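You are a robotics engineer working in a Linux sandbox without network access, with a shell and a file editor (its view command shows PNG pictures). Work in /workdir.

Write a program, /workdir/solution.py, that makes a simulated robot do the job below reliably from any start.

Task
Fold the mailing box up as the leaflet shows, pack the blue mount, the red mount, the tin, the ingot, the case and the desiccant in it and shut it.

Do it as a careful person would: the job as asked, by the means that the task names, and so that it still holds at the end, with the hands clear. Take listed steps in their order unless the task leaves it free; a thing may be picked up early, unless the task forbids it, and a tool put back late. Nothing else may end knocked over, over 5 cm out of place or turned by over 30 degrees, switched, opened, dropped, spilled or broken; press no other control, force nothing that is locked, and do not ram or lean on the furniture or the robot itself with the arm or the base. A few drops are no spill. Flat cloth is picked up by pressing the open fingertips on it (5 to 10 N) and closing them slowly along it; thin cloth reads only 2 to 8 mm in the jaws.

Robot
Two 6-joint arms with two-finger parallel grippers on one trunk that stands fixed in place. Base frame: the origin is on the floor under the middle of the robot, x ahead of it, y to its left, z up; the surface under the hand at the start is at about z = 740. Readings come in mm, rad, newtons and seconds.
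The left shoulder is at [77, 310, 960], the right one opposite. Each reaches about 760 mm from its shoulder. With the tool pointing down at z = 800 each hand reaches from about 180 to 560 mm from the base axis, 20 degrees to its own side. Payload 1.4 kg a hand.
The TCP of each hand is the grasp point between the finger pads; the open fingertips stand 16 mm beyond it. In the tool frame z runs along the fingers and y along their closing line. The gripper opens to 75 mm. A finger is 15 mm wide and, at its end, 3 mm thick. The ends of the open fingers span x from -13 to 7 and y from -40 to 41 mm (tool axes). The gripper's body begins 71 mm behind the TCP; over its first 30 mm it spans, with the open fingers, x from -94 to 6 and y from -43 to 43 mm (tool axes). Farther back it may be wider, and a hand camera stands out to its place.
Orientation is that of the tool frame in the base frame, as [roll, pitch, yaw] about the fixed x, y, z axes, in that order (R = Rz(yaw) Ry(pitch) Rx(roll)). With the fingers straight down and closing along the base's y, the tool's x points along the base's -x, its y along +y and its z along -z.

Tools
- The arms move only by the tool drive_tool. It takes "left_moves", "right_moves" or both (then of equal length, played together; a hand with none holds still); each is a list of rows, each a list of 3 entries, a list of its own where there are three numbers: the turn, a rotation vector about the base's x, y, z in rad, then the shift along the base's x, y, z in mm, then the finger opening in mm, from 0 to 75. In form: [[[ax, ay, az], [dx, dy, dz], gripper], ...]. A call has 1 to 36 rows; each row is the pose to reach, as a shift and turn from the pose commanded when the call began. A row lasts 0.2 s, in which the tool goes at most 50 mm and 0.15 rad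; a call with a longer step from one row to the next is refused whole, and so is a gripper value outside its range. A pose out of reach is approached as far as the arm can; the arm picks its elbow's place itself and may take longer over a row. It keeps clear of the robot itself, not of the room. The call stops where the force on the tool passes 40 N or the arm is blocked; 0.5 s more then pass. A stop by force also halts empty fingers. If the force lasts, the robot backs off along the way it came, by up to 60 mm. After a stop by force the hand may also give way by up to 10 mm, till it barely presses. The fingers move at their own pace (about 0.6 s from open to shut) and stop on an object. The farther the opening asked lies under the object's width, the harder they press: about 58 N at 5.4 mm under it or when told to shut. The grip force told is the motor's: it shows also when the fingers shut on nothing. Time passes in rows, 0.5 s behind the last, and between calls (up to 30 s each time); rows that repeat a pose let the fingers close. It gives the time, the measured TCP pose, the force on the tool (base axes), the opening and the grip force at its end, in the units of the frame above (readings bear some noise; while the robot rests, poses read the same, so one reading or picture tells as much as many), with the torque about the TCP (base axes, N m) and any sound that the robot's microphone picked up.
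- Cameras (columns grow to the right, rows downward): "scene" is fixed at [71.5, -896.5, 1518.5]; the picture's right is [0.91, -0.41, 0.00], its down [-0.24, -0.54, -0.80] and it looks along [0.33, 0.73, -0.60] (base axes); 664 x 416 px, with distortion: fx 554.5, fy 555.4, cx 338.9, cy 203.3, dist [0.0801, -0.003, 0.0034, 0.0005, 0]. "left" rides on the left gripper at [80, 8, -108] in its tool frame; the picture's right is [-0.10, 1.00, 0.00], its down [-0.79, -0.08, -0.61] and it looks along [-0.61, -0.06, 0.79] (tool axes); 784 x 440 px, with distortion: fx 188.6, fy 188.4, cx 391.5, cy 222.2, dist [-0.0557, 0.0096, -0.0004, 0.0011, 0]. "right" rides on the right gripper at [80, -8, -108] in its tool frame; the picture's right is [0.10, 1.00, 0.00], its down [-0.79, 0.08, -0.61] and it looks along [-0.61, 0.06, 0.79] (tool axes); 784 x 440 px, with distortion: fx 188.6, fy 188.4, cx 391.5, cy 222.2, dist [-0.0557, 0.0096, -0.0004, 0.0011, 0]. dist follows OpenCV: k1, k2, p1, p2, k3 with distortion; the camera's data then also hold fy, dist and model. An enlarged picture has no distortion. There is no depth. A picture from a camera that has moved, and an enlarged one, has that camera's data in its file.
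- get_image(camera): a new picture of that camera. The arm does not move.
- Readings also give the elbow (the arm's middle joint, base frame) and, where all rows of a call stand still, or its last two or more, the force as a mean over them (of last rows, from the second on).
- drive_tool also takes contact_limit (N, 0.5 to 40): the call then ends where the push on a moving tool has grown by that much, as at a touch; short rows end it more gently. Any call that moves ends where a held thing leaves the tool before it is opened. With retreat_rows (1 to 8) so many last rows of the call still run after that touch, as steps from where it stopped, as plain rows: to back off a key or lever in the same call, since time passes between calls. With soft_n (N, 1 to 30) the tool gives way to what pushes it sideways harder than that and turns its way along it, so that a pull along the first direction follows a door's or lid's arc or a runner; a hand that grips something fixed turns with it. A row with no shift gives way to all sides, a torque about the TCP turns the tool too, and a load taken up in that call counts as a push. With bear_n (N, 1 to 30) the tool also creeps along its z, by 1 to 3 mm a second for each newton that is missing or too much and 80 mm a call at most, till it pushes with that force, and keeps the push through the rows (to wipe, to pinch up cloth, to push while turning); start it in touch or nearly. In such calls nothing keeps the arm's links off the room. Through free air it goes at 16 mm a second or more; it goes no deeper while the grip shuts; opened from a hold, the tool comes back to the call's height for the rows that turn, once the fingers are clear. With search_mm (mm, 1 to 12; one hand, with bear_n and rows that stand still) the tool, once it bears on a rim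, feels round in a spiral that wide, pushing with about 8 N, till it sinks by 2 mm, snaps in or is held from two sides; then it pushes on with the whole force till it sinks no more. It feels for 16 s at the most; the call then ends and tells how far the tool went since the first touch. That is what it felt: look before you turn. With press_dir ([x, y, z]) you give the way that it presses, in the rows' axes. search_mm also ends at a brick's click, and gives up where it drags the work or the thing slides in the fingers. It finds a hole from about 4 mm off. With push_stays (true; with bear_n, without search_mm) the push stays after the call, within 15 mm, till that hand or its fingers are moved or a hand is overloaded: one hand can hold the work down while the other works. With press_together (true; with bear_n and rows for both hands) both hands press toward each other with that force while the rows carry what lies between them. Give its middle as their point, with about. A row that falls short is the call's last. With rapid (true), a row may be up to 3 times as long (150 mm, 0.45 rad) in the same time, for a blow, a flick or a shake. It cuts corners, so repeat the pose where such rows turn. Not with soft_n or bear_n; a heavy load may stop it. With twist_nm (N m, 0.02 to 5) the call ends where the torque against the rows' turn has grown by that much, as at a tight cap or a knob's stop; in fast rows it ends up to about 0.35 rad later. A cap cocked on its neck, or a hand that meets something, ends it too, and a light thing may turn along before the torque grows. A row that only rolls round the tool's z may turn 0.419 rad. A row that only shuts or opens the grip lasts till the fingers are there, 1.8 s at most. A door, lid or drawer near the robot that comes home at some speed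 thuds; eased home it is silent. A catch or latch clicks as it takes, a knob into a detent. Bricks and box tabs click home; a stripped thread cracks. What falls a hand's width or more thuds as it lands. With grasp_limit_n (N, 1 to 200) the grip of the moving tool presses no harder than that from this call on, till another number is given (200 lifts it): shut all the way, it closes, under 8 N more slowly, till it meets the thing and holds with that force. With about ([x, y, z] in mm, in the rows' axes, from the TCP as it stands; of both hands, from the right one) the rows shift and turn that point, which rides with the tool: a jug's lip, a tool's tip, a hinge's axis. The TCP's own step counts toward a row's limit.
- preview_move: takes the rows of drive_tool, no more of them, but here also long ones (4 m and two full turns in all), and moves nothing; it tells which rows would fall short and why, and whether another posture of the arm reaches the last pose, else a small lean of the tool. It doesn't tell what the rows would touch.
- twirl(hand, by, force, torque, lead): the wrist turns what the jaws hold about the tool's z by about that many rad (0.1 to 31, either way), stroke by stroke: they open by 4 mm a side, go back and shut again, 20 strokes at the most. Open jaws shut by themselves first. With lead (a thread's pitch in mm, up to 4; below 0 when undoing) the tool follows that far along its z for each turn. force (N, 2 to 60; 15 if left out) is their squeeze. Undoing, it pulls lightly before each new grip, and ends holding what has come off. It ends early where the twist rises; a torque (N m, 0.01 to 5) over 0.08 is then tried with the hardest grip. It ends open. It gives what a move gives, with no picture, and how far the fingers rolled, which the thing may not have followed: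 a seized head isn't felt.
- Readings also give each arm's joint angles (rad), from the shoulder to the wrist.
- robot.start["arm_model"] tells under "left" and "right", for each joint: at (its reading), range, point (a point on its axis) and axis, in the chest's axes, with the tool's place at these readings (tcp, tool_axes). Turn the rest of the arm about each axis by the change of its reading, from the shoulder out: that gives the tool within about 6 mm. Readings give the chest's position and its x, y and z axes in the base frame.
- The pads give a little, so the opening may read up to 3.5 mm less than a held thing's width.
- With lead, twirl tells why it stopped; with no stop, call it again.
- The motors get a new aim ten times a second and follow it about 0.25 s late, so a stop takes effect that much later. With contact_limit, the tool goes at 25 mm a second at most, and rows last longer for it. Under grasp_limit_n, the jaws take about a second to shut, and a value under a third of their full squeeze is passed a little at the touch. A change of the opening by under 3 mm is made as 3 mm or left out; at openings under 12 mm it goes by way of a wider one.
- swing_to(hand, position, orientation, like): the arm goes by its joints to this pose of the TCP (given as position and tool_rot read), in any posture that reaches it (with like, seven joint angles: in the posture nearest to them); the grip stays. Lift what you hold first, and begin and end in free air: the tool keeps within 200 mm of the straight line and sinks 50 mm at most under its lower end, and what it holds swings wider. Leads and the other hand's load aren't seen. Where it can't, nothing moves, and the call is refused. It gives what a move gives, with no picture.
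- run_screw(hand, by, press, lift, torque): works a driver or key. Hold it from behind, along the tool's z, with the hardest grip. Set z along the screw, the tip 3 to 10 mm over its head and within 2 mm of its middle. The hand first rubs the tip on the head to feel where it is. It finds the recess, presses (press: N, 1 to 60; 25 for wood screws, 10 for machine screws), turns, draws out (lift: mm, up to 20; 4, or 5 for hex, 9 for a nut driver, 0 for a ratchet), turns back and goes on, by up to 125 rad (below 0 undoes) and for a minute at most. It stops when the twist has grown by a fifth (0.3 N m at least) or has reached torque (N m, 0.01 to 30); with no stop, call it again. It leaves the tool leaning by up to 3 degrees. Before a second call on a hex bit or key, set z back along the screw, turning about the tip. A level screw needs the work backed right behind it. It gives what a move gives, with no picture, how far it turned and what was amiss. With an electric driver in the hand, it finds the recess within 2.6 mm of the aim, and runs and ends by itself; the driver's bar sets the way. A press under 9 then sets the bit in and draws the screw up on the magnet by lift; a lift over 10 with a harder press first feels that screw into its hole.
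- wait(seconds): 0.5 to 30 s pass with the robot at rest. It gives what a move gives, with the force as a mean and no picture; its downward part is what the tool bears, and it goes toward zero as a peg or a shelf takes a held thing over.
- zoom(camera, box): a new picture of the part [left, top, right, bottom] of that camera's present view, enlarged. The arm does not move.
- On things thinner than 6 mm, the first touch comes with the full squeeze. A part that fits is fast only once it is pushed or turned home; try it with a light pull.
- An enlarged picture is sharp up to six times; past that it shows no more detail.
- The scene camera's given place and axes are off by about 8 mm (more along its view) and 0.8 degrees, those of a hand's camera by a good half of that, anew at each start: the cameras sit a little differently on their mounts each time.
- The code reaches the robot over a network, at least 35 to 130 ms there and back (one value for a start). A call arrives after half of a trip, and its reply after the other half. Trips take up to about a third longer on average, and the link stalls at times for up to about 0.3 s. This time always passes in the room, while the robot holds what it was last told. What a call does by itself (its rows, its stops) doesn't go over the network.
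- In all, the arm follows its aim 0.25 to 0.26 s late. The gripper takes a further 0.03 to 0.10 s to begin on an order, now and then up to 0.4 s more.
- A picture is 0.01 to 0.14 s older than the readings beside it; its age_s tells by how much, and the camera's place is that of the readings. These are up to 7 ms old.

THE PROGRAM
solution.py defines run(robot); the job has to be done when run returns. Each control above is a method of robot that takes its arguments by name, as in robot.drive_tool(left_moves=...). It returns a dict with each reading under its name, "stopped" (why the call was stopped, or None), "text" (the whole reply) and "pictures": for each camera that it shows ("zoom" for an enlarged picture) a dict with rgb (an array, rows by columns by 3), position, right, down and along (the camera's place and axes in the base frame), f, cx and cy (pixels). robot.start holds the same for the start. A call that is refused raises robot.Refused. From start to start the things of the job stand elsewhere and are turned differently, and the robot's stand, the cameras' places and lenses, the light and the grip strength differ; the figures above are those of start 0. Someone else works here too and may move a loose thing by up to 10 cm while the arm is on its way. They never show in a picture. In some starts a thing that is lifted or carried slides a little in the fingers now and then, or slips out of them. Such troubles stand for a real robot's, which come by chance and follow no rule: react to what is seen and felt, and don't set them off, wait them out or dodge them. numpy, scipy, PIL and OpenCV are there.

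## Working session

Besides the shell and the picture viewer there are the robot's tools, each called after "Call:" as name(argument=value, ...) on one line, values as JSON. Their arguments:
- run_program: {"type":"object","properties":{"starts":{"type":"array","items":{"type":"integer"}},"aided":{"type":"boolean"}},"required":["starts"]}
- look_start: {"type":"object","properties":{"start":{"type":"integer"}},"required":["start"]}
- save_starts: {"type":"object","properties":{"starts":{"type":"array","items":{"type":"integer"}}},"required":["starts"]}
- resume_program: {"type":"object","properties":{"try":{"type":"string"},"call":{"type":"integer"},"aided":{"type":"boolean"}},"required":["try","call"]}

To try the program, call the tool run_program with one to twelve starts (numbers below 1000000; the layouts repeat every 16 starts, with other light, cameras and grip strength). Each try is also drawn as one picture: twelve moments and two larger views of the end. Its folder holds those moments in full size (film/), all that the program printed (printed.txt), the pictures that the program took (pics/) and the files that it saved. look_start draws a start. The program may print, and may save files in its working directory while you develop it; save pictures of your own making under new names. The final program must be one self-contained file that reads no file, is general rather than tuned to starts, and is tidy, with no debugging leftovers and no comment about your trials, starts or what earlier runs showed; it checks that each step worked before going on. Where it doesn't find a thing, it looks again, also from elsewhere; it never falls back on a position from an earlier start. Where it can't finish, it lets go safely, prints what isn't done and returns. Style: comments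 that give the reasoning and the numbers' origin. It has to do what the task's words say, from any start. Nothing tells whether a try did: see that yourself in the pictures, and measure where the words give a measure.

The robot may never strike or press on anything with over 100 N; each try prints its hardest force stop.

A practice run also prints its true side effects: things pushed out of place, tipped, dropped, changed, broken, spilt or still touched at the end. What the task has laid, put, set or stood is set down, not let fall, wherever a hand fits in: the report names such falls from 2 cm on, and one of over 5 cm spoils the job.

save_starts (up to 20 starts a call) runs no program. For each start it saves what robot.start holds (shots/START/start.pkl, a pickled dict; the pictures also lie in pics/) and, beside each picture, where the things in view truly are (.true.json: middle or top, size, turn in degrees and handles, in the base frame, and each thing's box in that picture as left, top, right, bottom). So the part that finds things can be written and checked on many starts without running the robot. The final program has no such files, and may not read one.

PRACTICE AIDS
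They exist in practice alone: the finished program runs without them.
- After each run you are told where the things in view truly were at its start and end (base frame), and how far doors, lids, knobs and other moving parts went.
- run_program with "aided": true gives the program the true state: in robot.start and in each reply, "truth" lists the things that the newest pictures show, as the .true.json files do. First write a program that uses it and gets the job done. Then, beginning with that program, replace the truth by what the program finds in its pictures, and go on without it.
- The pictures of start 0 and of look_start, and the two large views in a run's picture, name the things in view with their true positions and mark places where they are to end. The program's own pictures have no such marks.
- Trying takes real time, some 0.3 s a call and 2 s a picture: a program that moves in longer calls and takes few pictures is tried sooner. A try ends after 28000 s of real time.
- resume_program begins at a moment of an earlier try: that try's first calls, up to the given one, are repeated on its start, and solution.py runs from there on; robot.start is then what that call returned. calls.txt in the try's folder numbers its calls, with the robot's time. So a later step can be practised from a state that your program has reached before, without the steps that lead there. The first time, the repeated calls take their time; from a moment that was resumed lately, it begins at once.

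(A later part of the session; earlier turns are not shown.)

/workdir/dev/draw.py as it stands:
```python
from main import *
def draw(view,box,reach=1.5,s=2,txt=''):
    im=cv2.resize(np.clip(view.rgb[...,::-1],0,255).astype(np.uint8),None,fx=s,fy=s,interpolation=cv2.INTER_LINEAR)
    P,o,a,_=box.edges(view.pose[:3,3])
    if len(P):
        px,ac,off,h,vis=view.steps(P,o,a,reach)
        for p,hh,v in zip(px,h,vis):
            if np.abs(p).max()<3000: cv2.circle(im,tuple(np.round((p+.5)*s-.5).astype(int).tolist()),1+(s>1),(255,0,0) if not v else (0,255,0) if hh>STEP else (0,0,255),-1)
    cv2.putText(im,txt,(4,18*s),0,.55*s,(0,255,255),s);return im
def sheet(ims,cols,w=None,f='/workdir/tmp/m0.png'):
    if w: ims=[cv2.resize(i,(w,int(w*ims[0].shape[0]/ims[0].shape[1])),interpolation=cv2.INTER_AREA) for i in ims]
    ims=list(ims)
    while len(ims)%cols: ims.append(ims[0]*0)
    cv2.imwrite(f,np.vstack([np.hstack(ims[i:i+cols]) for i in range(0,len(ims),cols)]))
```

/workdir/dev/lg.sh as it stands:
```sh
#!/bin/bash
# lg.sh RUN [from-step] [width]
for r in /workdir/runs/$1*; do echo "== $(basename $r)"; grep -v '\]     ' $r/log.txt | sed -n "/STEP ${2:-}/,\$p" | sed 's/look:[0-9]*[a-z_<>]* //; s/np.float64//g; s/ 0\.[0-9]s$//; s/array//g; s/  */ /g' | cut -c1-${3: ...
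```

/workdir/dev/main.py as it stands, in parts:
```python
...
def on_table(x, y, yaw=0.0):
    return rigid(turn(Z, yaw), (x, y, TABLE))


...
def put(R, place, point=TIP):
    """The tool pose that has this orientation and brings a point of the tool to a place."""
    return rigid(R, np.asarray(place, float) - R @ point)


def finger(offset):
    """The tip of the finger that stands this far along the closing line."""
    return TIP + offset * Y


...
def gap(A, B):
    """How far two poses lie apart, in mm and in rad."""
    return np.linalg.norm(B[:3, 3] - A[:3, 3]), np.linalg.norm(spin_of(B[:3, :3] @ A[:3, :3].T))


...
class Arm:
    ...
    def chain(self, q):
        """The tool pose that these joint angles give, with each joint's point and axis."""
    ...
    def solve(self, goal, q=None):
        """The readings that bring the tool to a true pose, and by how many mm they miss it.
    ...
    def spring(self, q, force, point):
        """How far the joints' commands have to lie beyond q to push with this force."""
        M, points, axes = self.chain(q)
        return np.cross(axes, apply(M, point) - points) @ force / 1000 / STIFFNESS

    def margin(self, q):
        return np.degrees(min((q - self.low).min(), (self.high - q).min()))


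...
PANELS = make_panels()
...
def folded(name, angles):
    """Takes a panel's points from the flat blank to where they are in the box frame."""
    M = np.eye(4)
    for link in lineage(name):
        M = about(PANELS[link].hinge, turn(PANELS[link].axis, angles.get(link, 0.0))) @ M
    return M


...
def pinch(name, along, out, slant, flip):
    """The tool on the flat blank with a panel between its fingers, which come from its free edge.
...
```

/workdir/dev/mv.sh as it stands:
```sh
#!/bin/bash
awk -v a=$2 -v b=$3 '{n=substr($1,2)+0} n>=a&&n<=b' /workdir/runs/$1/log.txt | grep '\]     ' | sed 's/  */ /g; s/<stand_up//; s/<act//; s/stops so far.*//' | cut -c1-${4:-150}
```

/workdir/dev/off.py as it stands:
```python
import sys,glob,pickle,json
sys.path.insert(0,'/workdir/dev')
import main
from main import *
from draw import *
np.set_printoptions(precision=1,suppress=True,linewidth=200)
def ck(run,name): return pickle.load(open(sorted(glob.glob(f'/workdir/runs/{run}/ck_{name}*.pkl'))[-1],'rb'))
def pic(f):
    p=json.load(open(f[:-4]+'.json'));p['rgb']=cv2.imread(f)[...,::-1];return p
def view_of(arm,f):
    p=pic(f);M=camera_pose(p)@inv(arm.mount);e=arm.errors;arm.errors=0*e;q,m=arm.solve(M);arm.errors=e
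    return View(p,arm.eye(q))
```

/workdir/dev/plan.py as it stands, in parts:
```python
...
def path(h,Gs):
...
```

Call:
run_program(starts=[7,6,14,8], aided=true)

```text
start 7: the program ran to its end; ended at 611 s after 344 calls; force stops 0; side effects: none; picture: runs/069_start7/film.png
truly, at the start (base frame, mm): mailing box middle [468.0, 92.0, 741.0], turned -3.0 degrees; blue mount middle [373.0, -186.0, 749.0], turned -61.0 degrees; mailing box inside top [468.0, 94.0, 743.0], turned -3.0 degrees; red mount middle [502.0, -272.0, 749.0], turned -158.0 degrees; tin middle [481.0, -377.0, 750.0], turned 49.0 degrees; ingot middle [696.0, -197.0, 748.0], turned -62.0 degrees; case middle [607.0, -236.0, 749.0], turned 175.0 degrees; desiccant middle [401.0, -302.0, 751.0], turned 25.0 degrees; mailing box left front ear middle [342.0, -14.0, 741.0], turned to -0.0 degrees (shut 90.0, open 0.0); mailing box left side middle [348.0, 99.0, 741.0], turned to 0.0 degrees (shut 90.0, open 0.0); mailing box left back ear middle [354.0, 209.0, 741.0], turned to 0.0 degrees (shut 90.0, open 0.0); mailing box front wall middle [463.0, -18.0, 741.0], turned to -0.0 degrees (shut 90.0, open 0.0); mailing box wall top middle [461.0, -45.0, 741.0], turned to -0.0 degrees (shut 90.0, open 0.0); mailing box inner wall middle [460.0, -72.0, 741.0], turned to 0.0 degrees (shut 90.0, open 0.0); mailing box back wall middle [474.0, 203.0, 741.0], turned to -0.0 degrees (shut 90.0, open 0.0); mailing box left lid wing middle [369.0, 317.0, 741.0], turned to 0.0 degrees (shut 90.0, open 0.0)
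truly, at the end (base frame, mm): mailing box middle [391.0, 142.0, 741.0], turned 1.0 degrees; blue mount middle [373.0, -186.0, 749.0], turned -61.0 degrees; mailing box inside top [391.0, 144.0, 743.0], turned 1.0 degrees; red mount middle [502.0, -272.0, 749.0], turned -158.0 degrees; tin middle [481.0, -377.0, 750.0], turned 49.0 degrees; ingot middle [696.0, -197.0, 748.0], turned -62.0 degrees; case middle [607.0, -236.0, 749.0], turned 175.0 degrees; desiccant middle [401.0, -302.0, 751.0], turned 25.0 degrees; mailing box right side middle [488.0, 144.0, 766.0], turned to 88.7 degrees (shut 90.0, open 0.0); mailing box wall top middle [392.0, 59.0, 790.0], turned to 80.5 degrees (shut 90.0, open 0.0); mailing box right front ear middle [460.0, 60.0, 766.0], turned to 89.6 degrees (shut 90.0, open 0.0); mailing box inner wall middle [392.0, 63.0, 767.0], turned to 98.5 degrees (shut 90.0, open 0.0); mailing box right back ear middle [491.0, 253.0, 765.0], turned to -10.2 degrees (shut 90.0, open 0.0); mailing box front wall middle [392.0, 56.0, 766.0], turned to 89.5 degrees (shut 90.0, open 0.0); mailing box back wall middle [389.0, 253.0, 742.0], turned to 0.0 degrees (shut 90.0, open 0.0); mailing box left side middle [294.0, 141.0, 766.0], turned to 88.7 degrees (shut 90.0, open 0.0)
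truly, parts that move: mailing box left front ear turns from 90 (shut) to 0 (open) degrees: -0 at the start, -19.1 to 146.1 on the way, 89.6 at the end; mailing box left side turns from 90 (shut) to 0 (open) degrees: 0 at the start, 0 to 144.6 on the way, 88.7 at the end; mailing box left back ear turns from 90 (shut) to 0 (open) degrees: 0 at the start, -19.4 to 0.2 on the way, -6.9 at the end; mailing box front wall turns from 90 (shut) to 0 (open) degrees: -0 at the start, -0.9 to 92.4 on the way, 89.5 at the end; mailing box wall top turns from 90 (shut) to 0 (open) degrees: -0 at the start, -0.1 to 99 on the way, 80.5 at the end; mailing box inner wall turns from 90 (shut) to 0 (open) degrees: 0 at the start, 0 to 105.6 on the way, 98.5 at the end; mailing box back wall turns from 90 (shut) to 0 (open) degrees: -0 at the start, -2.1 to 0.2 on the way, 0 at the end; mailing box left lid wing turns from 90 (shut) to 0 (open) degrees: 0 at the start, 0 to 0.1 on the way, 0.1 at the end

start 6: the program ran to its end; ended at 976 s after 671 calls; force stops 0; side effects: none; picture: runs/069_start6/film.png
truly, at the start (base frame, mm): mailing box middle [342.0, 243.0, 741.0], turned -33.0 degrees; blue mount middle [241.0, -19.0, 749.0], turned -110.0 degrees; mailing box inside top [342.0, 244.0, 743.0], turned -33.0 degrees; red mount middle [312.0, -42.0, 749.0], turned 84.0 degrees; tin middle [237.0, -99.0, 750.0], turned 5.0 degrees; ingot middle [394.0, 32.0, 748.0], turned 66.0 degrees; case middle [579.0, -141.0, 749.0], turned 2.0 degrees; desiccant middle [353.0, -104.0, 751.0], turned 85.0 degrees; mailing box front wall middle [281.0, 150.0, 741.0], turned to -0.0 degrees (shut 90.0, open 0.0); mailing box wall top middle [266.0,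 127.0, 741.0], turned to -0.0 degrees (shut 90.0, open 0.0); mailing box right side middle [443.0, 177.0, 741.0], turned to 0.0 degrees (shut 90.0, open 0.0); mailing box inner wall middle [252.0, 104.0, 741.0], turned to -0.0 degrees (shut 90.0, open 0.0); mailing box left side middle [240.0, 308.0, 741.0], turned to -0.0 degrees (shut 90.0, open 0.0); mailing box right front ear middle [382.0, 83.0, 741.0], turned to 0.0 degrees (shut 90.0, open 0.0); mailing box back wall middle [402.0, 335.0, 741.0], turned to 0.0 degrees (shut 90.0, open 0.0); mailing box left front ear middle [179.0, 214.0, 741.0], turned to -0.0 degrees (shut 90.0, open 0.0)
truly, at the end (base frame, mm): mailing box middle [341.0, 243.0, 741.0], turned -33.0 degrees; blue mount middle [477.0, -216.0, 749.0], turned 156.0 degrees; mailing box inside top [342.0, 244.0, 743.0], turned -33.0 degrees; red mount middle [328.0, -191.0, 749.0], turned 60.0 degrees; tin middle [237.0, -99.0, 750.0], turned 5.0 degrees; ingot middle [407.0, -30.0, 748.0], turned 39.0 degrees; case middle [579.0, -141.0, 749.0], turned 2.0 degrees; desiccant middle [414.0, -150.0, 751.0], turned 77.0 degrees; mailing box left lid wing middle [368.0, 487.0, 741.0], turned to 0.0 degrees (shut 90.0, open 0.0); mailing box left back ear middle [300.0, 401.0, 742.0], turned to 0.0 degrees (shut 90.0, open 0.0); mailing box right front ear middle [381.0, 83.0, 742.0], turned to 0.0 degrees (shut 90.0, open 0.0); mailing box lid middle [459.0, 424.0, 741.0], turned to 0.0 degrees (shut 90.0, open 0.0); mailing box back wall middle [402.0, 336.0, 741.0], turned to -0.0 degrees (shut 90.0, open 0.0); mailing box left side middle [240.0, 308.0, 741.0], turned to -0.0 degrees (shut 90.0, open 0.0); mailing box right side middle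 [443.0, 177.0, 741.0], turned to 0.0 degrees (shut 90.0, open 0.0); mailing box lid flap middle [514.0, 509.0, 741.0], turned to -0.0 degrees (shut 90.0, open 0.0)
truly, parts that move: mailing box front wall turns from 90 (shut) to 0 (open) degrees: -0 at the start, -0 to -0 on the way, -0 at the end; mailing box wall top turns from 90 (shut) to 0 (open) degrees: -0 at the start, -0 to -0 on the way, -0 at the end; mailing box right side turns from 90 (shut) to 0 (open) degrees: 0 at the start, 0 to 0 on the way, 0 at the end; mailing box inner wall turns from 90 (shut) to 0 (open) degrees: -0 at the start, -0 to -0 on the way, 0 at the end; mailing box left side turns from 90 (shut) to 0 (open) degrees: -0 at the start, -0 to -0 on the way, -0 at the end; mailing box right front ear turns from 90 (shut) to 0 (open) degrees: 0 at the start, 0 to 0 on the way, 0 at the end; mailing box back wall turns from 90 (shut) to 0 (open) degrees: 0 at the start, 0 to 0 on the way, -0 at the end; mailing box left front ear turns from 90 (shut) to 0 (open) degrees: -0 at the start, -0 to -0 on the way, -0 at the end

start 14: the program ran to its end; ended at 764 s after 450 calls; force stops 0; side effects: none; picture: runs/069_start14/film.png
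truly, at the start (base frame, mm): mailing box middle [496.0, 235.0, 741.0], turned -31.0 degrees; blue mount middle [510.0, -25.0, 749.0], turned -134.0 degrees; mailing box inside top [496.0, 236.0, 743.0], turned -31.0 degrees; red mount middle [560.0, -333.0, 749.0], turned 117.0 degrees; tin middle [453.0, -270.0, 750.0], turned -53.0 degrees; ingot middle [656.0, -184.0, 748.0], turned 14.0 degrees; case middle [621.0, -110.0, 749.0], turned 127.0 degrees; desiccant middle [366.0, -188.0, 751.0], turned 14.0 degrees; mailing box left front ear middle [335.0, 199.0, 741.0], turned to -0.0 degrees (shut 90.0, open 0.0); mailing box inner wall middle [412.0, 93.0, 741.0], turned to 0.0 degrees (shut 90.0, open 0.0); mailing box wall top middle [425.0, 116.0, 741.0], turned to -0.0 degrees (shut 90.0, open 0.0); mailing box front wall middle [439.0, 139.0, 741.0], turned to -0.0 degrees (shut 90.0, open 0.0); mailing box left side middle [392.0, 296.0, 741.0], turned to 0.0 degrees (shut 90.0, open 0.0); mailing box right front ear middle [542.0, 77.0, 741.0], turned to -0.0 degrees (shut 90.0, open 0.0); mailing box right side middle [600.0, 173.0, 741.0], turned to 0.0 degrees (shut 90.0, open 0.0); mailing box left back ear middle [448.0, 391.0, 741.0], turned to 0.0 degrees (shut 90.0, open 0.0)
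truly, at the end (base frame, mm): mailing box middle [450.0, 188.0, 741.0], turned 3.0 degrees; blue mount middle [468.0, -158.0, 749.0], turned -145.0 degrees; mailing box inside top [450.0, 190.0, 743.0], turned 3.0 degrees; red mount middle [560.0, -333.0, 749.0], turned 117.0 degrees; tin middle [453.0, -270.0, 750.0], turned -53.0 degrees; ingot middle [656.0, -184.0, 748.0], turned 14.0 degrees; case middle [621.0, -110.0, 749.0], turned 127.0 degrees; desiccant middle [366.0, -188.0, 751.0], turned 14.0 degrees; mailing box right side middle [549.0, 193.0, 766.0], turned to 83.7 degrees (shut 90.0, open 0.0); mailing box right back ear middle [547.0, 303.0, 765.0], turned to -9.2 degrees (shut 90.0, open 0.0); mailing box right front ear middle [559.0, 82.0, 765.0], turned to -9.2 degrees (shut 90.0, open 0.0); mailing box back wall middle [444.0, 299.0, 741.0], turned to 0.0 degrees (shut 90.0, open 0.0); mailing box front wall middle [456.0, 78.0, 742.0], turned to 0.3 degrees (shut 90.0, open 0.0); mailing box left side middle [332.0, 182.0, 752.0], turned to 25.5 degrees (shut 90.0, open 0.0); mailing box wall top middle [457.0, 50.0, 742.0], turned to -0.1 degrees (shut 90.0, open 0.0); mailing box left back ear middle [326.0, 292.0, 752.0], turned to 0.9 degrees (shut 90.0, open 0.0)
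truly, parts that move: mailing box left front ear turns from 90 (shut) to 0 (open) degrees: -0 at the start, -0 to 0.1 on the way, 0.1 at the end; mailing box inner wall turns from 90 (shut) to 0 (open) degrees: 0 at the start, 0 to 0 on the way, -0 at the end; mailing box wall top turns from 90 (shut) to 0 (open) degrees: -0 at the start, -0.1 to -0 on the way, -0.1 at the end; mailing box front wall turns from 90 (shut) to 0 (open) degrees: -0 at the start, -0 to 0.9 on the way, 0.3 at the end; mailing box left side turns from 90 (shut) to 0 (open) degrees: 0 at the start, 0 to 51 on the way, 25.5 at the end; mailing box right front ear turns from 90 (shut) to 0 (open) degrees: -0 at the start, -22.2 to -0 on the way, -9.2 at the end; mailing box right side turns from 90 (shut) to 0 (open) degrees: 0 at the start, 0 to 144.1 on the way, 83.7 at the end; mailing box left back ear turns from 90 (shut) to 0 (open) degrees: 0 at the start, 0 to 1 on the way, 0.9 at the end

start 8: the program ran to its end; ended at 660 s after 369 calls; force stops 1, the hardest at 40 N; side effects: none; picture: runs/069_start8/film.png
truly, at the start (base frame, mm): mailing box middle [442.0, 260.0, 741.0], turned 6.0 degrees; blue mount middle [461.0, -214.0, 749.0], turned -122.0 degrees; mailing box inside top [442.0, 261.0, 743.0], turned 6.0 degrees; red mount middle [297.0, -22.0, 749.0], turned 44.0 degrees; tin middle [362.0, -301.0, 750.0], turned 99.0 degrees; ingot middle [477.0, 10.0, 748.0], turned -9.0 degrees; case middle [476.0, -122.0, 749.0], turned 105.0 degrees; desiccant middle [613.0, -97.0, 751.0], turned -170.0 degrees; mailing box left front ear middle [334.0, 135.0, 741.0], turned to -0.0 degrees (shut 90.0, open 0.0); mailing box wall top middle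 [456.0, 122.0, 741.0], turned to -0.0 degrees (shut 90.0, open 0.0); mailing box front wall middle [453.0, 149.0, 741.0], turned to -0.0 degrees (shut 90.0, open 0.0); mailing box inner wall middle [459.0, 95.0, 741.0], turned to 0.0 degrees (shut 90.0, open 0.0); mailing box left side middle [322.0, 247.0, 741.0], turned to 0.0 degrees (shut 90.0, open 0.0); mailing box left back ear middle [311.0, 357.0, 741.0], turned to 0.0 degrees (shut 90.0, open 0.0); mailing box right front ear middle [573.0, 160.0, 741.0], turned to -0.0 degrees (shut 90.0, open 0.0); mailing box back wall middle [431.0, 370.0, 741.0], turned to -0.0 degrees (shut 90.0, open 0.0)
truly, at the end (base frame, mm): mailing box middle [462.0, 192.0, 741.0], turned 5.0 degrees; blue mount middle [461.0, -214.0, 749.0], turned -122.0 degrees; mailing box inside top [461.0, 194.0, 743.0], turned 5.0 degrees; red mount middle [337.0, -156.0, 749.0], turned 13.0 degrees; tin middle [362.0, -301.0, 750.0], turned 99.0 degrees; ingot middle [528.0, -156.0, 748.0], turned -73.0 degrees; case middle [511.0, -288.0, 749.0], turned 93.0 degrees; desiccant middle [613.0, -97.0, 751.0], turned -170.0 degrees; mailing box right side middle [560.0, 200.0, 766.0], turned to 84.4 degrees (shut 90.0, open 0.0); mailing box right back ear middle [556.0, 310.0, 765.0], turned to -10.1 degrees (shut 90.0, open 0.0); mailing box right front ear middle [574.0, 89.0, 765.0], turned to -9.9 degrees (shut 90.0, open 0.0); mailing box back wall middle [453.0, 303.0, 742.0], turned to 0.0 degrees (shut 90.0, open 0.0); mailing box front wall middle [470.0, 82.0, 742.0], turned to 0.2 degrees (shut 90.0, open 0.0); mailing box wall top middle [473.0, 54.0, 742.0], turned to -0.0 degrees (shut 90.0, open 0.0); mailing box left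 side middle [342.0, 183.0, 747.0], turned to 12.1 degrees (shut 90.0, open 0.0); leaflet middle [740.0, 248.0, 873.0], turned -83.0 degrees
truly, parts that move: mailing box left front ear turns from 90 (shut) to 0 (open) degrees: -0 at the start, -0 to 0.2 on the way, 0.1 at the end; mailing box wall top turns from 90 (shut) to 0 (open) degrees: -0 at the start, -0 to -0 on the way, -0 at the end; mailing box front wall turns from 90 (shut) to 0 (open) degrees: -0 at the start, -0 to 0.4 on the way, 0.2 at the end; mailing box inner wall turns from 90 (shut) to 0 (open) degrees: 0 at the start, 0 to 0 on the way, -0 at the end; mailing box left side turns from 90 (shut) to 0 (open) degrees: 0 at the start, 0 to 12.8 on the way, 12.1 at the end; mailing box left back ear turns from 90 (shut) to 0 (open) degrees: 0 at the start, 0 to 0.3 on the way, 0.3 at the end; mailing box right front ear turns from 90 (shut) to 0 (open) degrees: -0 at the start, -26.5 to -0 on the way, -9.9 at the end; mailing box back wall turns from 90 (shut) to 0 (open) degrees: -0 at the start, -0 to 0.4 on the way, 0 at the end
```

```bash
cd /workdir && dev/lg.sh 069 fold_far 170
```

```text
== 069_start14
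[109 156s] STEP fold_far_side cpu 11
[112 161s] LOOK True [494.2 238.1 -30.3] moved [0. 0.5 0. ] err [-1.8 3.1 0.7] ev [196. 196.] {}
[123 181s] LOOK True [417.9 232.1 -35. ] moved [70.1 -6. -4.7] err [-0.1 0.1 -0. ] ev [433.8 435. ] {'far side': (-1, 0.1)}
[134 200s] LOOK True [390.4 233.1 -36.4] moved [19.2 1. -1.4] err [-0.6 1.1 -0.4] ev [408.7 410. ] {'far side': (0, 0.1)}
[140 217s] LETGO the left hand stopped: stopped in row 6 (left hand): the arm was blocked (hand on something outside); the comm ['act:1464', 'stand_up:1392', 'g:53', 'for
[152 230s] LOOK True [387.7 235.7 -36.7] moved [-2.8 2.6 -0.2] err [-0.3 1.7 0.3] ev [371.6 372. ] {'far side': (10, 10.3)}
[158 248s] LETGO the left hand stopped: stopped in row 10 (left hand): the arm was blocked (hand on something outside); the com ['act:1464', 'stand_up:1392', 'g:53', 'for
[169 261s] LOOK True [371.8 247.8 -38.9] moved [-15.9 12.1 -2.2] err [-0.2 1.8 0.1] ev [362. 362.] {'far side': (8, 9.1)}
[175 279s] LETGO the left hand stopped: stopped in row 10 (left hand): the arm was blocked (hand on something outside); the com ['act:1464', 'stand_up:1392', 'g:53', 'for
[186 292s] LOOK True [360.4 256.1 -40.1] moved [-11.4 8.3 -1.3] err [-0.6 2.1 -0.1] ev [363.7 365. ] {'far side': (10, 11.1)}
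[195 315s] FORK far side (63.0, 40.3, -3.5, 0) 22
[201 323s] LOOK True [346.1 265.7 -42. ] moved [-14.3 9.6 -1.8] err [-0.9 1.7 0. ] ev [368.5 370. ] {'far side': (13, 14.6)}
[210 347s] FORK far side (51.2, 42.2, -5.5, 18) 25
[216 355s] LOOK True [331.9 277.2 -43.3] moved [-14.2 11.5 -1.4] err [-1.1 2.2 -0.3] ev [356.3 368. ] {'far side': (28, 29.0)}
[225 379s] FORK far side (44.2, 36.6, -4.5, 10) 40
[231 387s] LOOK True [315.8 291. -44. ] moved [-16.2 13.8 -0.7] err [-0.2 2. 0. ] ev [327. 352.] {'far side': (45, 43.3)}
[249 426s] LOOK True [420.5 187. 0.4] moved [0.5 0. 0.4] err [0.5 1. 0.4] ev [323.3 324. ] {'far side': (85, 84.7)}
[249 426s] STEP fold_near_side cpu 16
[258 447s] FORK near side (67.3, 51.8, -3.5, 0) 12
[265 456s] LOOK True [423.6 186.9 0.7] moved [ 3.1 -0.1 0.3] err [0.6 0.9 0.7] ev [342.4 344. ] {'near side': (13, 13.7)}
[274 478s] FORK near side (64.7, 43.6, -5.5, 18) 25
[280 486s] LOOK True [436.7 188.2 1.8] moved [13.1 1.3 1.1] err [-0.3 1.2 -0.2] ev [357.4 359. ] {'near side': (23, 25.2)}
[289 509s] FORK near side (70.3, 42.9, -4.5, 10) 35
[295 517s] LOOK True [450.5 189.7 3.3] moved [13.9 1.5 1.5] err [0.5 1.7 0.3] ev [354. 355.] {'near side': (23, 25.5)}
[296 521s] LETGO a pose is out of the left arm's reach ['act:1293', 'grab:1383', 'move:313']
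[300 526s] LOOK True [449.8 188.4 3.4] moved [-0.8 -1.3 0.1] err [-0.2 0.4 0.4] ev [211. 211.] {}
[301 529s] LETGO a pose is out of the left arm's reach ['act:1293', 'grab:1383', 'move:313']
[305 534s] LOOK True [449.9 188.3 3.4] moved [ 0.1 -0.1 -0. ] err [-0.1 0.3 0.4] ev [212.8 213. ] {}
[306 537s] LETGO a pose is out of the left arm's reach ['act:1293', 'grab:1383', 'move:313']
[310 542s] LOOK True [450.1 188.3 3.4] moved [0.2 0. 0. ] err [0.1 0.3 0.4] ev [211.8 212. ] {}
[310 542s] LETGO the box could not be brought to its place ['act:1472', 'bring:1297', 'repeat:1266']
[317 552s] LOOK True [450.1 189.3 3.3] moved [ 0. 1. -0.1] err [0.1 1.3 0.3] ev [332.7 334. ] {'near side': (23, 25.5)}
[318 556s] LETGO a pose is out of the left arm's reach ['act:1293', 'grab:1383', 'move:313']
[322 560s] LOOK True [450. 188.4 3.4] moved [-0.2 -0.9 0.1] err [-0. 0.4 0.4] ev [211.7 212. ] {}
[323 564s] LETGO a pose is out of the left arm's reach ['act:1293', 'grab:1383', 'move:313']
[327 569s] LOOK True [450.2 188.2 3.5] moved [ 0.2 -0.1 0.1] err [0.2 0.2 0.5] ev [211.7 212. ] {}
[328 572s] LETGO a pose is out of the left arm's reach ['act:1293', 'grab:1383', 'move:313']
[332 577s] LOOK True [449.8 188.4 3.5] moved [-0.3 0.2 -0. ] err [-0.2 0.4 0.5] ev [211.9 212. ] {}
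[332 577s] LETGO the box could not be brought to its place ['act:1472', 'bring:1297', 'repeat:1266']
[339 587s] LOOK True [450.3 189.4 3.3] moved [ 0.5 1. -0.2] err [0.3 1.4 0.3] ev [335.1 336. ] {'near side': (24, 25.5)}
[340 591s] LETGO a pose is out of the left arm's reach ['act:1293', 'grab:1383', 'move:313']
[344 595s] LOOK True [450.2 188.5 3.4] moved [-0.1 -1. 0.1] err [0.2 0.5 0.4] ev [211.8 212. ] {}
[345 599s] LETGO a pose is out of the left arm's reach ['act:1293', 'grab:1383', 'move:313']
[349 604s] LOOK True [450. 189. 3.4] moved [-0.2 0.5 -0. ] err [-0. 1. 0.4] ev [210.8 211. ] {}
[350 607s] LETGO a pose is out of the left arm's reach ['act:1293', 'grab:1383', 'move:313']
[354 612s] LOOK True [450.2 188.4 3.5] moved [ 0.2 -0.6 0.1] err [0.2 0.4 0.5] ev [211.8 212. ] {}
[354 612s] LETGO the box could not be brought to its place ['act:1472', 'bring:1297', 'repeat:1266']
[361 622s] LOOK True [450.1 189.8 3.3] moved [-0.1 1.4 -0.2] err [0.1 1.8 0.3] ev [333.7 335. ] {'near side': (23, 25.5)}
[362 626s] LETGO a pose is out of the left arm's reach ['act:1293', 'grab:1383', 'move:313']
[366 630s] LOOK True [449.8 188.2 3.6] moved [-0.3 -1.6 0.2] err [-0.2 0.2 0.6] ev [213.8 214. ] {}
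[367 634s] LETGO a pose is out of the left arm's reach ['act:1293', 'grab:1383', 'move:313']
[371 639s] LOOK True [449.6 188.5 3.4] moved [-0.2 0.2 -0.1] err [-0.4 0.5 0.4] ev [212.9 213. ] {}
[372 642s] LETGO a pose is out of the left arm's reach ['act:1293', 'grab:1383', 'move:313']
[376 647s] LOOK True [450.1 188.3 3.5] moved [ 0.5 -0.2 0. ] err [0.1 0.3 0.5] ev [211.8 212. ] {}
[376 647s] LETGO the box could not be brought to its place ['act:1472', 'bring:1297', 'repeat:1266']
[383 657s] LOOK True [449.8 189.8 3.4] moved [-0.3 1.5 -0.1] err [-0.2 1.8 0.4] ev [334.7 337. ] {'near side': (23, 25.5)}
[384 661s] LETGO a pose is out of the left arm's reach ['act:1293', 'grab:1383', 'move:313']
[388 666s] LOOK True [449.3 188.9 3.5] moved [-0.5 -0.8 0.2] err [-0.7 0.9 0.5] ev [211.8 212. ] {}
[389 669s] LETGO a pose is out of the left arm's reach ['act:1293', 'grab:1383', 'move:313']
[393 674s] LOOK True [449.4 188.3 3.5] moved [ 0.1 -0.6 -0. ] err [-0.6 0.3 0.5] ev [212. 212.] {}
[394 677s] LETGO a pose is out of the left arm's reach ['act:1293', 'grab:1383', 'move:313']
[398 682s] LOOK True [449.2 189.2 3.5] moved [-0.2 0.9 0. ] err [-0.8 1.2 0.5] ev [212. 212.] {}
[398 682s] LETGO the box could not be brought to its place ['act:1472', 'bring:1297', 'repeat:1266']
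[405 692s] LOOK True [450.3 189.4 3.3] moved [ 1. 0.2 -0.2] err [0.3 1.4 0.3] ev [335.1 336. ] {'near side': (23, 25.5)}
[406 696s] LETGO a pose is out of the left arm's reach ['act:1293', 'grab:1383', 'move:313']
[410 701s] LOOK True [449.8 188.7 3.5] moved [-0.5 -0.7 0.2] err [-0.2 0.7 0.5] ev [212.8 213. ] {}
[411 704s] LETGO a pose is out of the left arm's reach ['act:1293', 'grab:1383', 'move:313']
[415 709s] LOOK True [450.4 188.5 3.5] moved [ 0.6 -0.2 0. ] err [0.4 0.5 0.5] ev [213. 213.] {}
[416 712s] LETGO a pose is out of the left arm's reach ['act:1293', 'grab:1383', 'move:313']
[420 717s] LOOK True [450. 188.4 3.4] moved [-0.4 -0. -0. ] err [0. 0.4 0.4] ev [211.8 212. ] {}
[420 717s] LETGO the box could not be brought to its place ['act:1472', 'bring:1297', 'repeat:1266']
[427 727s] LOOK True [450.1 189.4 3.3] moved [ 0.1 1. -0.1] err [0.1 1.4 0.3] ev [335.6 337. ] {'near side': (24, 25.5)}
[428 731s] LETGO a pose is out of the left arm's reach ['act:1293', 'grab:1383', 'move:313']
[432 736s] LOOK True [450.1 188.6 3.5] moved [-0. -0.8 0.2] err [0.1 0.6 0.5] ev [212.9 213. ] {}
[433 739s] LETGO a pose is out of the left arm's reach ['act:1293', 'grab:1383', 'move:313']
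[437 744s] LOOK True [450.1 189. 3.5] moved [ 0. 0.4 -0. ] err [0.1 1. 0.5] ev [213. 213.] {}
[438 748s] LETGO a pose is out of the left arm's reach ['act:1293', 'grab:1383', 'move:313']
[442 752s] LOOK True [449.9 188.6 3.5] moved [-0.2 -0.4 0. ] err [-0.1 0.6 0.5] ev [211.8 212. ] {}
[442 752s] LETGO the box could not be brought to its place ['act:1472', 'bring:1297', 'repeat:1266']
[449 763s] LOOK True [450.2 189.6 3.4] moved [ 0.2 1. -0.2] err [0.2 1.6 0.4] ev [334.1 336. ] {'near side': (24, 25.5)}
[449 763s] FAILED Failed('the near side is not up') run:81 fold_near_side:1475 repeat:1266
== 069_start6
== 069_start7
[95 140s] STEP fold_far_side cpu 7
[98 144s] LOOK True [479.2 89.6 -2.9] moved [-0.7 -0.4 -0.2] err [11.2 -2.4 0.1] ev [206. 206.] {}
[109 164s] LOOK True [331.7 82.9 -14.4] moved [ 41.5 -6.8 -11.5] err [ 9.7 -2.1 -0.4] ev [439.1 442. ] {'far side': (-1, 0.2)} 1.0s
[120 183s] LOOK True [331.9 104.8 -14.6] moved [ 0.1 -13.5 -0.2] err [ 8.9 -2.2 -0.6] ev [363.9 365. ] {'far side': (-1, 0.2)}
[129 205s] FORK far side (64.9, 61.4, -3.5, 0) 12
[135 213s] LOOK True [331.6 105.6 -14.8] moved [-0.3 0.8 -0.2] err [ 8.6 -1.4 0.2] ev [357.4 366. ] {'far side': (16, 14.4)}
[144 236s] FORK far side (51.3, 42.5, -5.5, 18) 28
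[150 244s] LOOK True [320.3 105.5 -15.4] moved [-11.2 -0.2 -0.6] err [ 9.3 -2.5 -0.4] ev [347.8 358. ] {'far side': (33, 30.4)}
[160 273s] LETGO the left hand stopped: out of reach ['act:1464', 'stand_up:1409', 'release:1314', 'move:318', 'play:280']
[172 288s] LOOK True [402.4 180.8 0.4] moved [-17.6 -6.2 0.4] err [ 9.4 -3.2 -0.6] ev [317.8 327. ] {'far side': (80, 79.4)}
[172 288s] STEP fold_near_side cpu 10
[181 310s] FORK near side (65.6, 43.4, -4.5, 10) 12
[188 318s] LOOK True [407.3 180. 0.9] moved [ 5. -0.8 0.5] err [10.3 -3. -0.1] ev [339.6 345. ] {'near side': (10, 10.6)}
[197 340s] FORK near side (68.9, 43.5, -3.5, 0) 22
[203 349s] LOOK True [425.6 180.2 2.5] moved [18.2 0.1 1.6] err [ 9.6 -3.8 -0.5] ev [371.9 377. ] {'near side': (20, 22.3)}
[212 371s] FORK near side (64.8, 41.1, -5.5, 18) 32
[218 380s] LOOK True [443.4 182.8 3.9] moved [17.8 2.6 1.4] err [ 9.4 -3.2 -0.1] ev [358.1 359. ] {'near side': (32, 34.6)}
[235 418s] LOOK True [383.1 164.2 0.5] moved [ 3.1 -1.8 0.5] err [ 9.1 -2.8 -0.5] ev [324.1 332. ] {'near side': (86, 84.8)}
[235 418s] STEP fold_front_ears cpu 12
[255 464s] LOOK True [380.6 163.3 1.2] moved [-2.6 -0.9 0.7] err [10.6 -2.7 0.2] ev [313.4 321. ] {'near front ear': (88, 85.2)}
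[275 510s] LOOK True [382.2 162.9 0.8] moved [ 1.7 -0.5 -0.4] err [10.2 -3.1 -0.2] ev [352.4 368. ] {'far front ear': (86, 85.0)}
[275 510s] STEP crease_front_wall cpu 14
[293 543s] LOOK True [400.4 139.2 0.8] moved [0.4 4.2 0.8] err [ 9.4 -2.8 -0.2] ev [330.9 351. ] {'front wall': (27, 25.1), 'near front ear': (88, 84.6)}
[293 543s] STEP fold_front_wall cpu 14
[344 611s] LOOK True [399.5 138.5 0.4] moved [-0.9 -0.7 -0.5] err [ 8.5 -3.5 -0.6] ev [288.2 303. ] {'front wall': (92, 89.5), 'near front ear': (84, 89.6), 'far front ea
[344 611s] STEP fold_back_ears cpu 15
[344 611s] DONE
== 069_start8
[137 197s] STEP fold_far_side cpu 9
[140 200s] LOOK True [426.2 259.6 6.3] moved [ 0.6 0.5 -0. ] err [-15.8 -0.4 0.3] ev [209. 209.] {}
[151 220s] LOOK True [395.3 259.5 4.3] moved [20.7 -0.1 -2. ] err [-17.7 0.5 0.3] ev [397.1 399. ] {'far side': (-1, 0.0)}
[157 236s] LETGO the left hand stopped: stopped in row 6 (left hand): the force on the tool passed its limit at 40 N (the readi ['act:1464', 'stand_up:1392', 'g:53', 'for
[169 250s] LOOK True [392.6 259.7 4.2] moved [-2.7 0.2 -0.1] err [-17.4 -0.3 0.2] ev [364.1 367. ] {'far side': (9, 8.3)}
[178 270s] FORK far side (45.6, 42.7, -5.5, 18) 21
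[184 278s] LOOK True [380.2 258.5 3.6] moved [-12.4 -1.2 -0.6] err [-17.8 0.5 -0.4] ev [351.2 355. ] {'far side': (29, 26.4)}
[193 302s] FORK far side (45.6, 37.2, -4.5, 10) 41
[199 310s] LOOK True [356. 257.4 2.4] moved [-24.2 -1.1 -1.2] err [-18. 0.4 0.4] ev [326.4 330. ] {'far side': (41, 39.9)}
[217 348s] LOOK True [418.4 185.5 -0. ] moved [-1.6 -1.5 -0. ] err [-16.6 0.5 -0. ] ev [359.7 368. ] {'far side': (85, 85.7)}
[217 348s] STEP fold_near_side cpu 12
[226 369s] FORK near side (65.6, 44.2, -3.5, 0) 12
[233 378s] LOOK True [422.9 185.9 0.7] moved [4.5 0.4 0.7] err [-17.1 0.9 0.7] ev [356.3 358. ] {'near side': (11, 11.1)}
[242 402s] FORK near side (60.0, 40.6, -5.5, 18) 23
[248 410s] LOOK True [423.2 186.4 0.9] moved [0.3 0.4 0.3] err [-16.8 0.4 -0.1] ev [358.3 360. ] {'near side': (12, 12.5)}
[257 432s] FORK near side (62.9, 41.0, -4.5, 10) 24
[263 441s] LOOK True [428.5 187.6 1.6] moved [5.3 1.2 0.7] err [-15.5 0.6 0.6] ev [374.6 377. ] {'near side': (12, 12.7)}
[272 463s] FORK near side (67.3, 42.3, -3.5, 0) 24
[278 472s] LOOK True [430. 187.5 1.9] moved [ 1.5 -0. 0.4] err [-16. 0.5 -0.1] ev [373.9 376. ] {'near side': (12, 12.2)}
[287 496s] FORK near side (59.3, 41.8, -5.5, 18) 24
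[293 504s] LOOK True [432.7 188. 2.4] moved [2.7 0.5 0.5] err [-16.3 -0. 0.4] ev [377.4 380. ] {'near side': (12, 12.2)}
[302 526s] FORK near side (64.9, 42.3, -4.5, 10) 24
[308 535s] LOOK True [436.3 188.9 3. ] moved [3.6 0.9 0.6] err [-15.7 -0.1 0. ] ev [379.5 382. ] {'near side': (12, 12.7)}
[317 557s] FORK near side (67.2, 40.8, -3.5, 0) 24
[323 565s] LOOK True [438.6 189.9 3.5] moved [2.3 0.9 0.4] err [-16.4 0.9 0.5] ev [374.9 378. ] {'near side': (12, 12.4)}
[332 589s] FORK near side (59.3, 41.7, -5.5, 18) 24
[338 597s] LOOK True [441.7 191.5 4. ] moved [3.1 1.7 0.5] err [-16.3 0.5 -0. ] ev [376. 380.] {'near side': (12, 12.4)}
[347 619s] FORK near side (65.3, 42.5, -4.5, 10) 24
[353 628s] LOOK True [443.2 192.4 4.3] moved [1.5 0.9 0.3] err [-15.8 0.4 0.3] ev [376.5 381. ] {'near side': (12, 12.6)}
[362 650s] FORK near side (67.7, 40.0, -3.5, 0) 24
[368 659s] LOOK True [445.2 192.7 4.8] moved [2.1 0.3 0.5] err [-16.8 0.7 -0.2] ev [376.1 380. ] {'near side': (12, 12.1)}
[368 659s] FAILED Failed('the near side is not up') run:81 fold_near_side:1475 repeat:1266
```

```bash
cd /workdir && python3 - <<'E'
import sys;sys.path.insert(0,'/workdir/dev')
from off import *
def g(run,name,flip,pl,lean,N,P,tag,al=10):
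    arm=ck(run,'fold_far')[0].left
    B=on_table(*pl);panel=PANELS[name]
    R=(folded(name,{name:90+lean})@pinch(name,0,0,0,flip))[:3,:3];pt=finger(flip*30)
    M=B@put(R,panel.hinge+al*panel.along+(panel.length-71)*panel.out,pt);q,m=arm.solve(M)
    b=arm.spring(q,B[:3,:3]@(-N*Z-P*panel.out),pt);print(tag,name,pl,lean,N,P,np.degrees(b),np.array(gap(arm.chain(q)[0],arm.chain(q+b)[0]))*[1,57.3],round(arm.margin(q+b)))
g('069_start14','far side',-1,(390,233,-36),22,19,3.5,'BLK')
g('069_start14','far side',-1,(388,236,-37),40,15,1,'BLK')
g('069_start14','far side',-1,(372,248,-39),40,15,1,'BLK')
g('069_start14','far side',-1,(360,256,-40),40,15,1,'ok ')
g('069_start14','far side',-1,(346,265,-42),40,15,1,'ok ')
g('069_start7','far side',-1,(332,105,-15),22,19,3.5,'ok ')
g('069_start7','far side',-1,(332,105,-15),40,15,1,'ok ')
g('069_start8','far side',-1,(395,260,4),22,19,3.5,'40N')
g('069_start8','far side',-1,(392,260,4),40,15,1,'ok ')
g('069_start8','far side',-1,(380,260,4),40,15,1,'ok ')
E
dev/mv.sh 069_start14 135 140; dev/mv.sh 069_start14 153 158;  dev/mv.sh 069_start8 152 157; dev/mv.sh 069_start8 234 242; dev/mv.sh 069_start7 151 161 200
```

```text
BLK far side (390, 233, -36) 22 19 3.5 [-0.4  5.8  4.4 13.2 -1.3  2.5] [129.7  23.9] 15
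BLK far side (388, 236, -37) 40 15 1 [-0.1  4.3  3.  13.9  0.3  2.5] [115.8  22. ] 14
BLK far side (372, 248, -39) 40 15 1 [-0.1  4.1  2.9 13.8  0.8  2.5] [111.8  21.7] 11
ok  far side (360, 256, -40) 40 15 1 [-0.1  3.9  2.8 13.7  1.1  2.5] [108.9  21.4] 9
ok  far side (346, 265, -42) 40 15 1 [-0.1  3.7  2.7 13.5  1.6  2.5] [105.1  21. ] 6
ok  far side (332, 105, -15) 22 19 3.5 [ 0.3  5.6  3.9  8.5 -6.7  2.4] [104.8  19.1] 53
ok  far side (332, 105, -15) 40 15 1 [ 0.1  4.1  2.7  9.7 -5.9  2.5] [90.9 17.1] 41
40N far side (395, 260, 4) 22 19 3.5 [ 0.2  6.1  4.4 12.8 -5.4  2.7] [131.2  23.9] 43
ok  far side (392, 260, 4) 40 15 1 [ 0.   4.4  3.1 13.2 -4.2  2.7] [112.   20.9] 38
ok  far side (380, 260, 4) 40 15 1 [ 0.   4.3  3.  13.1 -4.3  2.7] [109.5  20.7] 36
[135 205s] fork:1340 l tip [112.6 2.4 33.5] lag [1.2 2.4 2.3] o 74.6 F [7.4, -3.0, -1.1] m 16 
[136 206s] fork:1340 l tip [111.6 2.2 18.4] lag [0.2 2.2 2.7] o 74.6 F [-6.7, 1.9, 3.0] m 16 
[137 207s] fork:1341 l tip [111.7 1.6 2.5] lag [0.3 1.6 1.7] o 74.6 F [1.3, 0.8, 3.0] m 16 
[138 209s] fork:1342 l tip [105.7 0.2 -2. ] lag [-3.7 0.2 -2.7] o 74.6 F [5.1, -2.0, 19.5] m 17 
[139 215s] fork:1343 l tip [107.5 -0.1 -2.6] lag [-2. -0.1 -3.3] o 64.7 F [4.7, -3.2, 19.1] m 17 
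[140 217s] fork:1346 l tip [109.2 1.9 14.5] lag [ 5.1 1.9 -0.6] o 46.5 F [0.5, 0.7, -0.9] m 14 stopped in row 6 (left hand): the arm was blocked (hand
[153 235s] fork:1340 l tip [110.7 20.5 41.3] lag [0.1 2.5 3.7] o 74.9 F [1.5, 0.2, 1.5] m 14 
[154 236s] fork:1340 l tip [109.6 19.4 25.3] lag [-1. 1.4 2.8] o 74.9 F [0.2, 0.2, 1.7] m 14 
[155 238s] fork:1341 l tip [110.3 18.2 3.4] lag [-0.3 0.2 4. ] o 74.9 F [-6.0, 3.7, 5.8] m 14 
[156 239s] fork:1342 l tip [109.8 17.1 1.4] lag [ 1.2 -0.9 2. ] o 74.6 F [-3.9, 1.2, 19.6] m 14 
[157 245s] fork:1343 l tip [119.5 17.7 -0.5] lag [10.8 -0.3 0.1] o 50.8 F [-2.2, 0.3, 16.0] m 14 
[158 248s] fork:1346 l tip [111. 17. 24.5] lag [11.2 -1. 5.2] o 42.6 F [1.0, -0.4, -2.1] m 11 stopped in row 10 (left hand): the arm was blocked (hand
[152 224s] fork:1340 l tip [112.4 3.5 33.8] lag [1. 3.5 2.5] o 74.3 F [-8.7, 1.9, 2.4] m 31 
[153 224s] fork:1340 l tip [113.2 3.4 18.8] lag [1.8 3.4 3.1] o 74.3 F [-7.9, 0.8, 2.3] m 34 
[154 226s] fork:1341 l tip [112.7 1.7 3.4] lag [1.3 1.7 2.6] o 74.3 F [-3.3, 0.1, 3.2] m 36 
[155 228s] fork:1342 l tip [107.7 1. -3.3] lag [-1.8 1. -4.1] o 74.6 F [5.3, 0.6, 18.3] m 37 
[156 234s] fork:1343 l tip [109.7 0.2 -4.4] lag [ 0.3 0.2 -5.1] o 64.1 F [7.3, 0.4, 18.9] m 38 
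[157 236s] fork:1346 l tip [114.3 2.4 17.3] lag [10.2 2.4 2.3] o 59.5 F [1.6, 0.6, -0.8] m 42 stopped in row 6 (left hand): the force on the tool pass
[234 382s] fork:1340 l tip [-110.3 19. 76.4] lag [ 0.2 1. -1.5] o 74.8 F [4.8, -3.5, -0.8] m 46 
[235 383s] fork:1340 l tip [-109.9 17.6 25.4] lag [ 0.5 -0.4 1.9] o 74.8 F [-4.4, 3.4, 1.6] m 42 
[236 385s] fork:1341 l tip [-115.8 20.3 1.4] lag [-5.3 2.3 2. ] o 74.8 F [0.1, 0.4, 7.5] m 40 
[237 386s] fork:1342 l tip [-118. 18.6 -1.1] lag [-9.5 0.6 -0.4] o 74.5 F [0.5, -0.4, 19.2] m 40 
[238 392s] fork:1343 l tip [-120. 19.8 -1.8] lag [-11.5 1.7 -1.2] o 60.0 F [-0.3, -0.9, 17.0] m 41 
[239 395s] fork:1346 l tip [-106.1 18.2 14.4] lag [-7.5 0.2 -7.9] o 40.6 F [-11.9, 1.1, 13.0] m 11 
[241 400s] fork:1352 l tip [-110.4 20.1 21.5] lag [-4.4 1.7 1.5] o 47.8 F [1.9, -0.2, -0.3] m 11 
[242 402s] fork:1353 l tip [-110.8 19.2 67.2] lag [-1.3 0.7 -2.8] o 74.6 F [-1.8, 0.0, -2.4] m 29 
[151 249s] scoop:1369 l tip [116.5 24.6 57.7] lag [-0.3 4.5 1.6] o 56.8 F [-3.9, 3.1, 1.8] m 30 
[152 250s] scoop:1369 l tip [118.4 21.9 48.6] lag [1.6 1.8 3.5] o 56.8 F [0.2, 0.1, 1.0] m 32 
[153 251s] scoop:1370 l tip [117.4 23.3 4.5] lag [0.6 3.3 1.5] o 56.8 F [6.5, -5.2, 1.1] m 39 
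[154 254s] scoop:1375 l tip [106.8 21.8 26.4] lag [2.3 1.8 4.4] o 4.1 F [2.8, -3.4, 2.8] m 37 
[155 256s] carry:1302 l tip [111.6 133.7 29. ] lag [-2.3 -3.1 2.5] o 3.7 F [7.5, -3.2, -1.1] m 37 
[156 260s] stand_up:1404 l tip [76.8 19.8 17.7] lag [ 1.7 -0.2 3.4] o 3.4 F [-0.2, -1.8, 10.7] m 22 
[158 270s] stand_up:1407 l tip [94.8 17.2 26.2] lag [-1.4 -2.8 -0.2] o 2.0 F [-11.0, 2.8, 1.1] m 40 
[159 272s] carry:1302 l tip [129.6 16.1 27.3] lag [-16.6 -3.9 0.9] o 2.0 F [-11.8, 1.8, 0.5] m 27 
[160 273s] release:1314 l tip [74.8 16.2 27.9] lag [-21.4 -3.8 1.5] o 25.2 F [-1.7, 0.2, -0.1] m 26 left hand out of reach, approached as far as the arm can: row 1 (row 1: the arm can't take that pose
[161 273s] film {'far side': 85.8, 'far front ear': -10.1, 'far back ear': -10.4} [387.0, 183.0, 742.0] 0.0
```

```bash
cd /workdir && dev/lg.sh 069_start6 clear 150 | head -40; grep -n "reach" runs/069_start7/log.txt | head -3 | cut -c1-400
```

```text
== 069_start6
[75 105s] STEP clear_way cpu 5
[94 131s] SURVEY ('blue', ([ 0., -1.])) ('red ', ([ 0., -2.])) ('tin', ([ 0., -1.])) ('ingo', ([ 2., -2.]), -2) ('case', ([-5., -3.]), 2) ('desi', ([-
[98 138s] SPY True [('red ', ([1., 0.]))]
[108 150s] TRANSFER red mount True [ 328. -192. 740.]
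[112 155s] SPY True [('desi', ([-1., -1.]))]
[122 168s] TRANSFER desiccant True [ 412. -153. 740.]
[126 173s] SPY True [('blue', ([ 1., -1.]))]
[136 188s] TRANSFER blue mount True [ 475. -216. 740.]
[140 197s] SPY True [('ingo', ([2., 0.]), -2)]
[147 208s] TRANSFER ingot False [396. 32. 740.]
[166 238s] SURVEY ('blue', ([-2., -1.])) ('red ', ([-2., -1.])) ('tin', ([ 0., -1.])) ('ingo', ([ 0., -1.]), -3) ('case', ([-5., -2.]), -6) ('desi', (
[189 270s] SURVEY ('blue', ([-2., -1.])) ('red ', ([-2., -2.])) ('tin', ([ 0., -1.])) ('ingo', ([ 0., -2.]), -3) ('case', ([-5., -3.]), 2) ('desi', ([
[189 270s] SPY False [('ingo', ([ 0., -2.]), -3)]
[189 270s] TRANSFER ingot False [407. -32. 740.]
[208 300s] SURVEY ('blue', ([-1., -1.])) ('red ', ([-1., -1.])) ('tin', ([ 0., -1.])) ('ingo', ([ 0., -2.]), 1) ('case', ([-5., -3.]), -6) ('desi', ([
[231 332s] SURVEY ('blue', ([-2., -1.])) ('red ', ([-2., -1.])) ('tin', ([ 0., -1.])) ('ingo', ([-1., -2.]), -3) ('case', ([-5., -2.]), 2) ('desi', ([
[231 332s] SPY False [('ingo', ([-1., -2.]), -3)]
[231 332s] TRANSFER ingot False [406. -32. 740.]
[250 361s] SURVEY ('blue', ([-1., -2.])) ('red ', ([-1., -1.])) ('tin', ([1., 0.])) ('ingo', ([ 0., -2.]), -3) ('case', ([-7., -3.]), 2) ('desi', ([ 0
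[273 394s] SURVEY ('blue', ([-2., -1.])) ('red ', ([-2., -1.])) ('tin', ([ 0., -1.])) ('ingo', ([ 0., -2.]), 1) ('case', ([-5., -2.]), 2) ('desi', ([-
[273 394s] SPY False [('ingo', ([ 0., -2.]), 1)]
[273 394s] TRANSFER ingot False [407. -32. 740.]
[292 423s] SURVEY ('blue', ([-2., -1.])) ('red ', ([-2., -1.])) ('tin', ([ 0., -1.])) ('ingo', ([ 0., -2.]), 1) ('case', ([-5., -2.]), 2) ('desi', ([-
[315 455s] SURVEY ('blue', ([-2., -1.])) ('red ', ([-2., -2.])) ('tin', ([ 0., -1.])) ('ingo', ([ 0., -2.]), -3) ('case', ([-5., -3.]), -6) ('desi', (
[315 455s] SPY False [('ingo', ([ 0., -2.]), -3)]
[315 455s] TRANSFER ingot False [407. -32. 740.]
[334 484s] SURVEY ('blue', ([-2., -1.])) ('red ', ([-1., -1.])) ('tin', ([ 0., -1.])) ('ingo', ([ 0., -2.]), 1) ('case', ([-5., -3.]), 2) ('desi', ([-
[357 517s] SURVEY ('blue', ([-2., -1.])) ('red ', ([-2., -1.])) ('tin', ([ 0., -1.])) ('ingo', ([ 0., -3.]), 1) ('case', ([-5., -3.]), 2) ('desi', ([-
[357 517s] SPY False [('ingo', ([ 0., -3.]), 1)]
[357 517s] TRANSFER ingot False [407. -33. 740.]
[376 546s] SURVEY ('blue', ([-1., -1.])) ('red ', ([-1., -1.])) ('tin', ([ 0., -1.])) ('ingo', ([ 0., -2.]), -3) ('case', ([-5., -2.]), 2) ('desi', ([
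[399 578s] SURVEY ('blue', ([-2., -1.])) ('red ', ([-1., -2.])) ('tin', ([ 0., -1.])) ('ingo', ([ 1., -2.]), -3) ('case', ([-6., -3.]), 2) ('desi', ([
[399 578s] SPY False [('ingo', ([ 1., -2.]), -3)]
[399 578s] TRANSFER ingot False [408. -32. 740.]
[418 607s] SURVEY ('blue', ([-2., -1.])) ('red ', ([-1., -1.])) ('tin', ([ 0., -1.])) ('ingo', ([ 0., -2.]), -3) ('case', ([-5., -3.]), 2) ('desi', ([
[441 640s] SURVEY ('blue', ([-1., -1.])) ('red ', ([-2., -1.])) ('tin', ([ 0., -1.])) ('ingo', ([ 0., -2.]), -3) ('case', ([-5., -3.]), 2) ('desi', ([
[441 640s] SPY False [('ingo', ([ 0., -2.]), -3)]
[441 640s] TRANSFER ingot False [407. -32. 740.]
[460 668s] SURVEY ('blue', ([-1., -1.])) ('red ', ([-2., -1.])) ('tin', ([ 0., -1.])) ('ingo', ([ 0., -2.]), -3) ('case', ([-5., -3.]), -2) ('desi', (
94:[160 273s]     release:1314<stand_up l tip [74.8 16.2 27.9] lag [-21.4  -3.8   1.5] o 25.2 F [-1.7, 0.2, -0.1] m 26  left hand out of reach, approached as far as the arm can: row 1 (row 1: the arm can't take that pose from this posture; short by 0.0 mm and 0.07 rad)
95:[160 273s] LETGO the left hand stopped: out of reach ['act:1464', 'stand_up:1409', 'release:1314', 'move:318', 'play:280']
```

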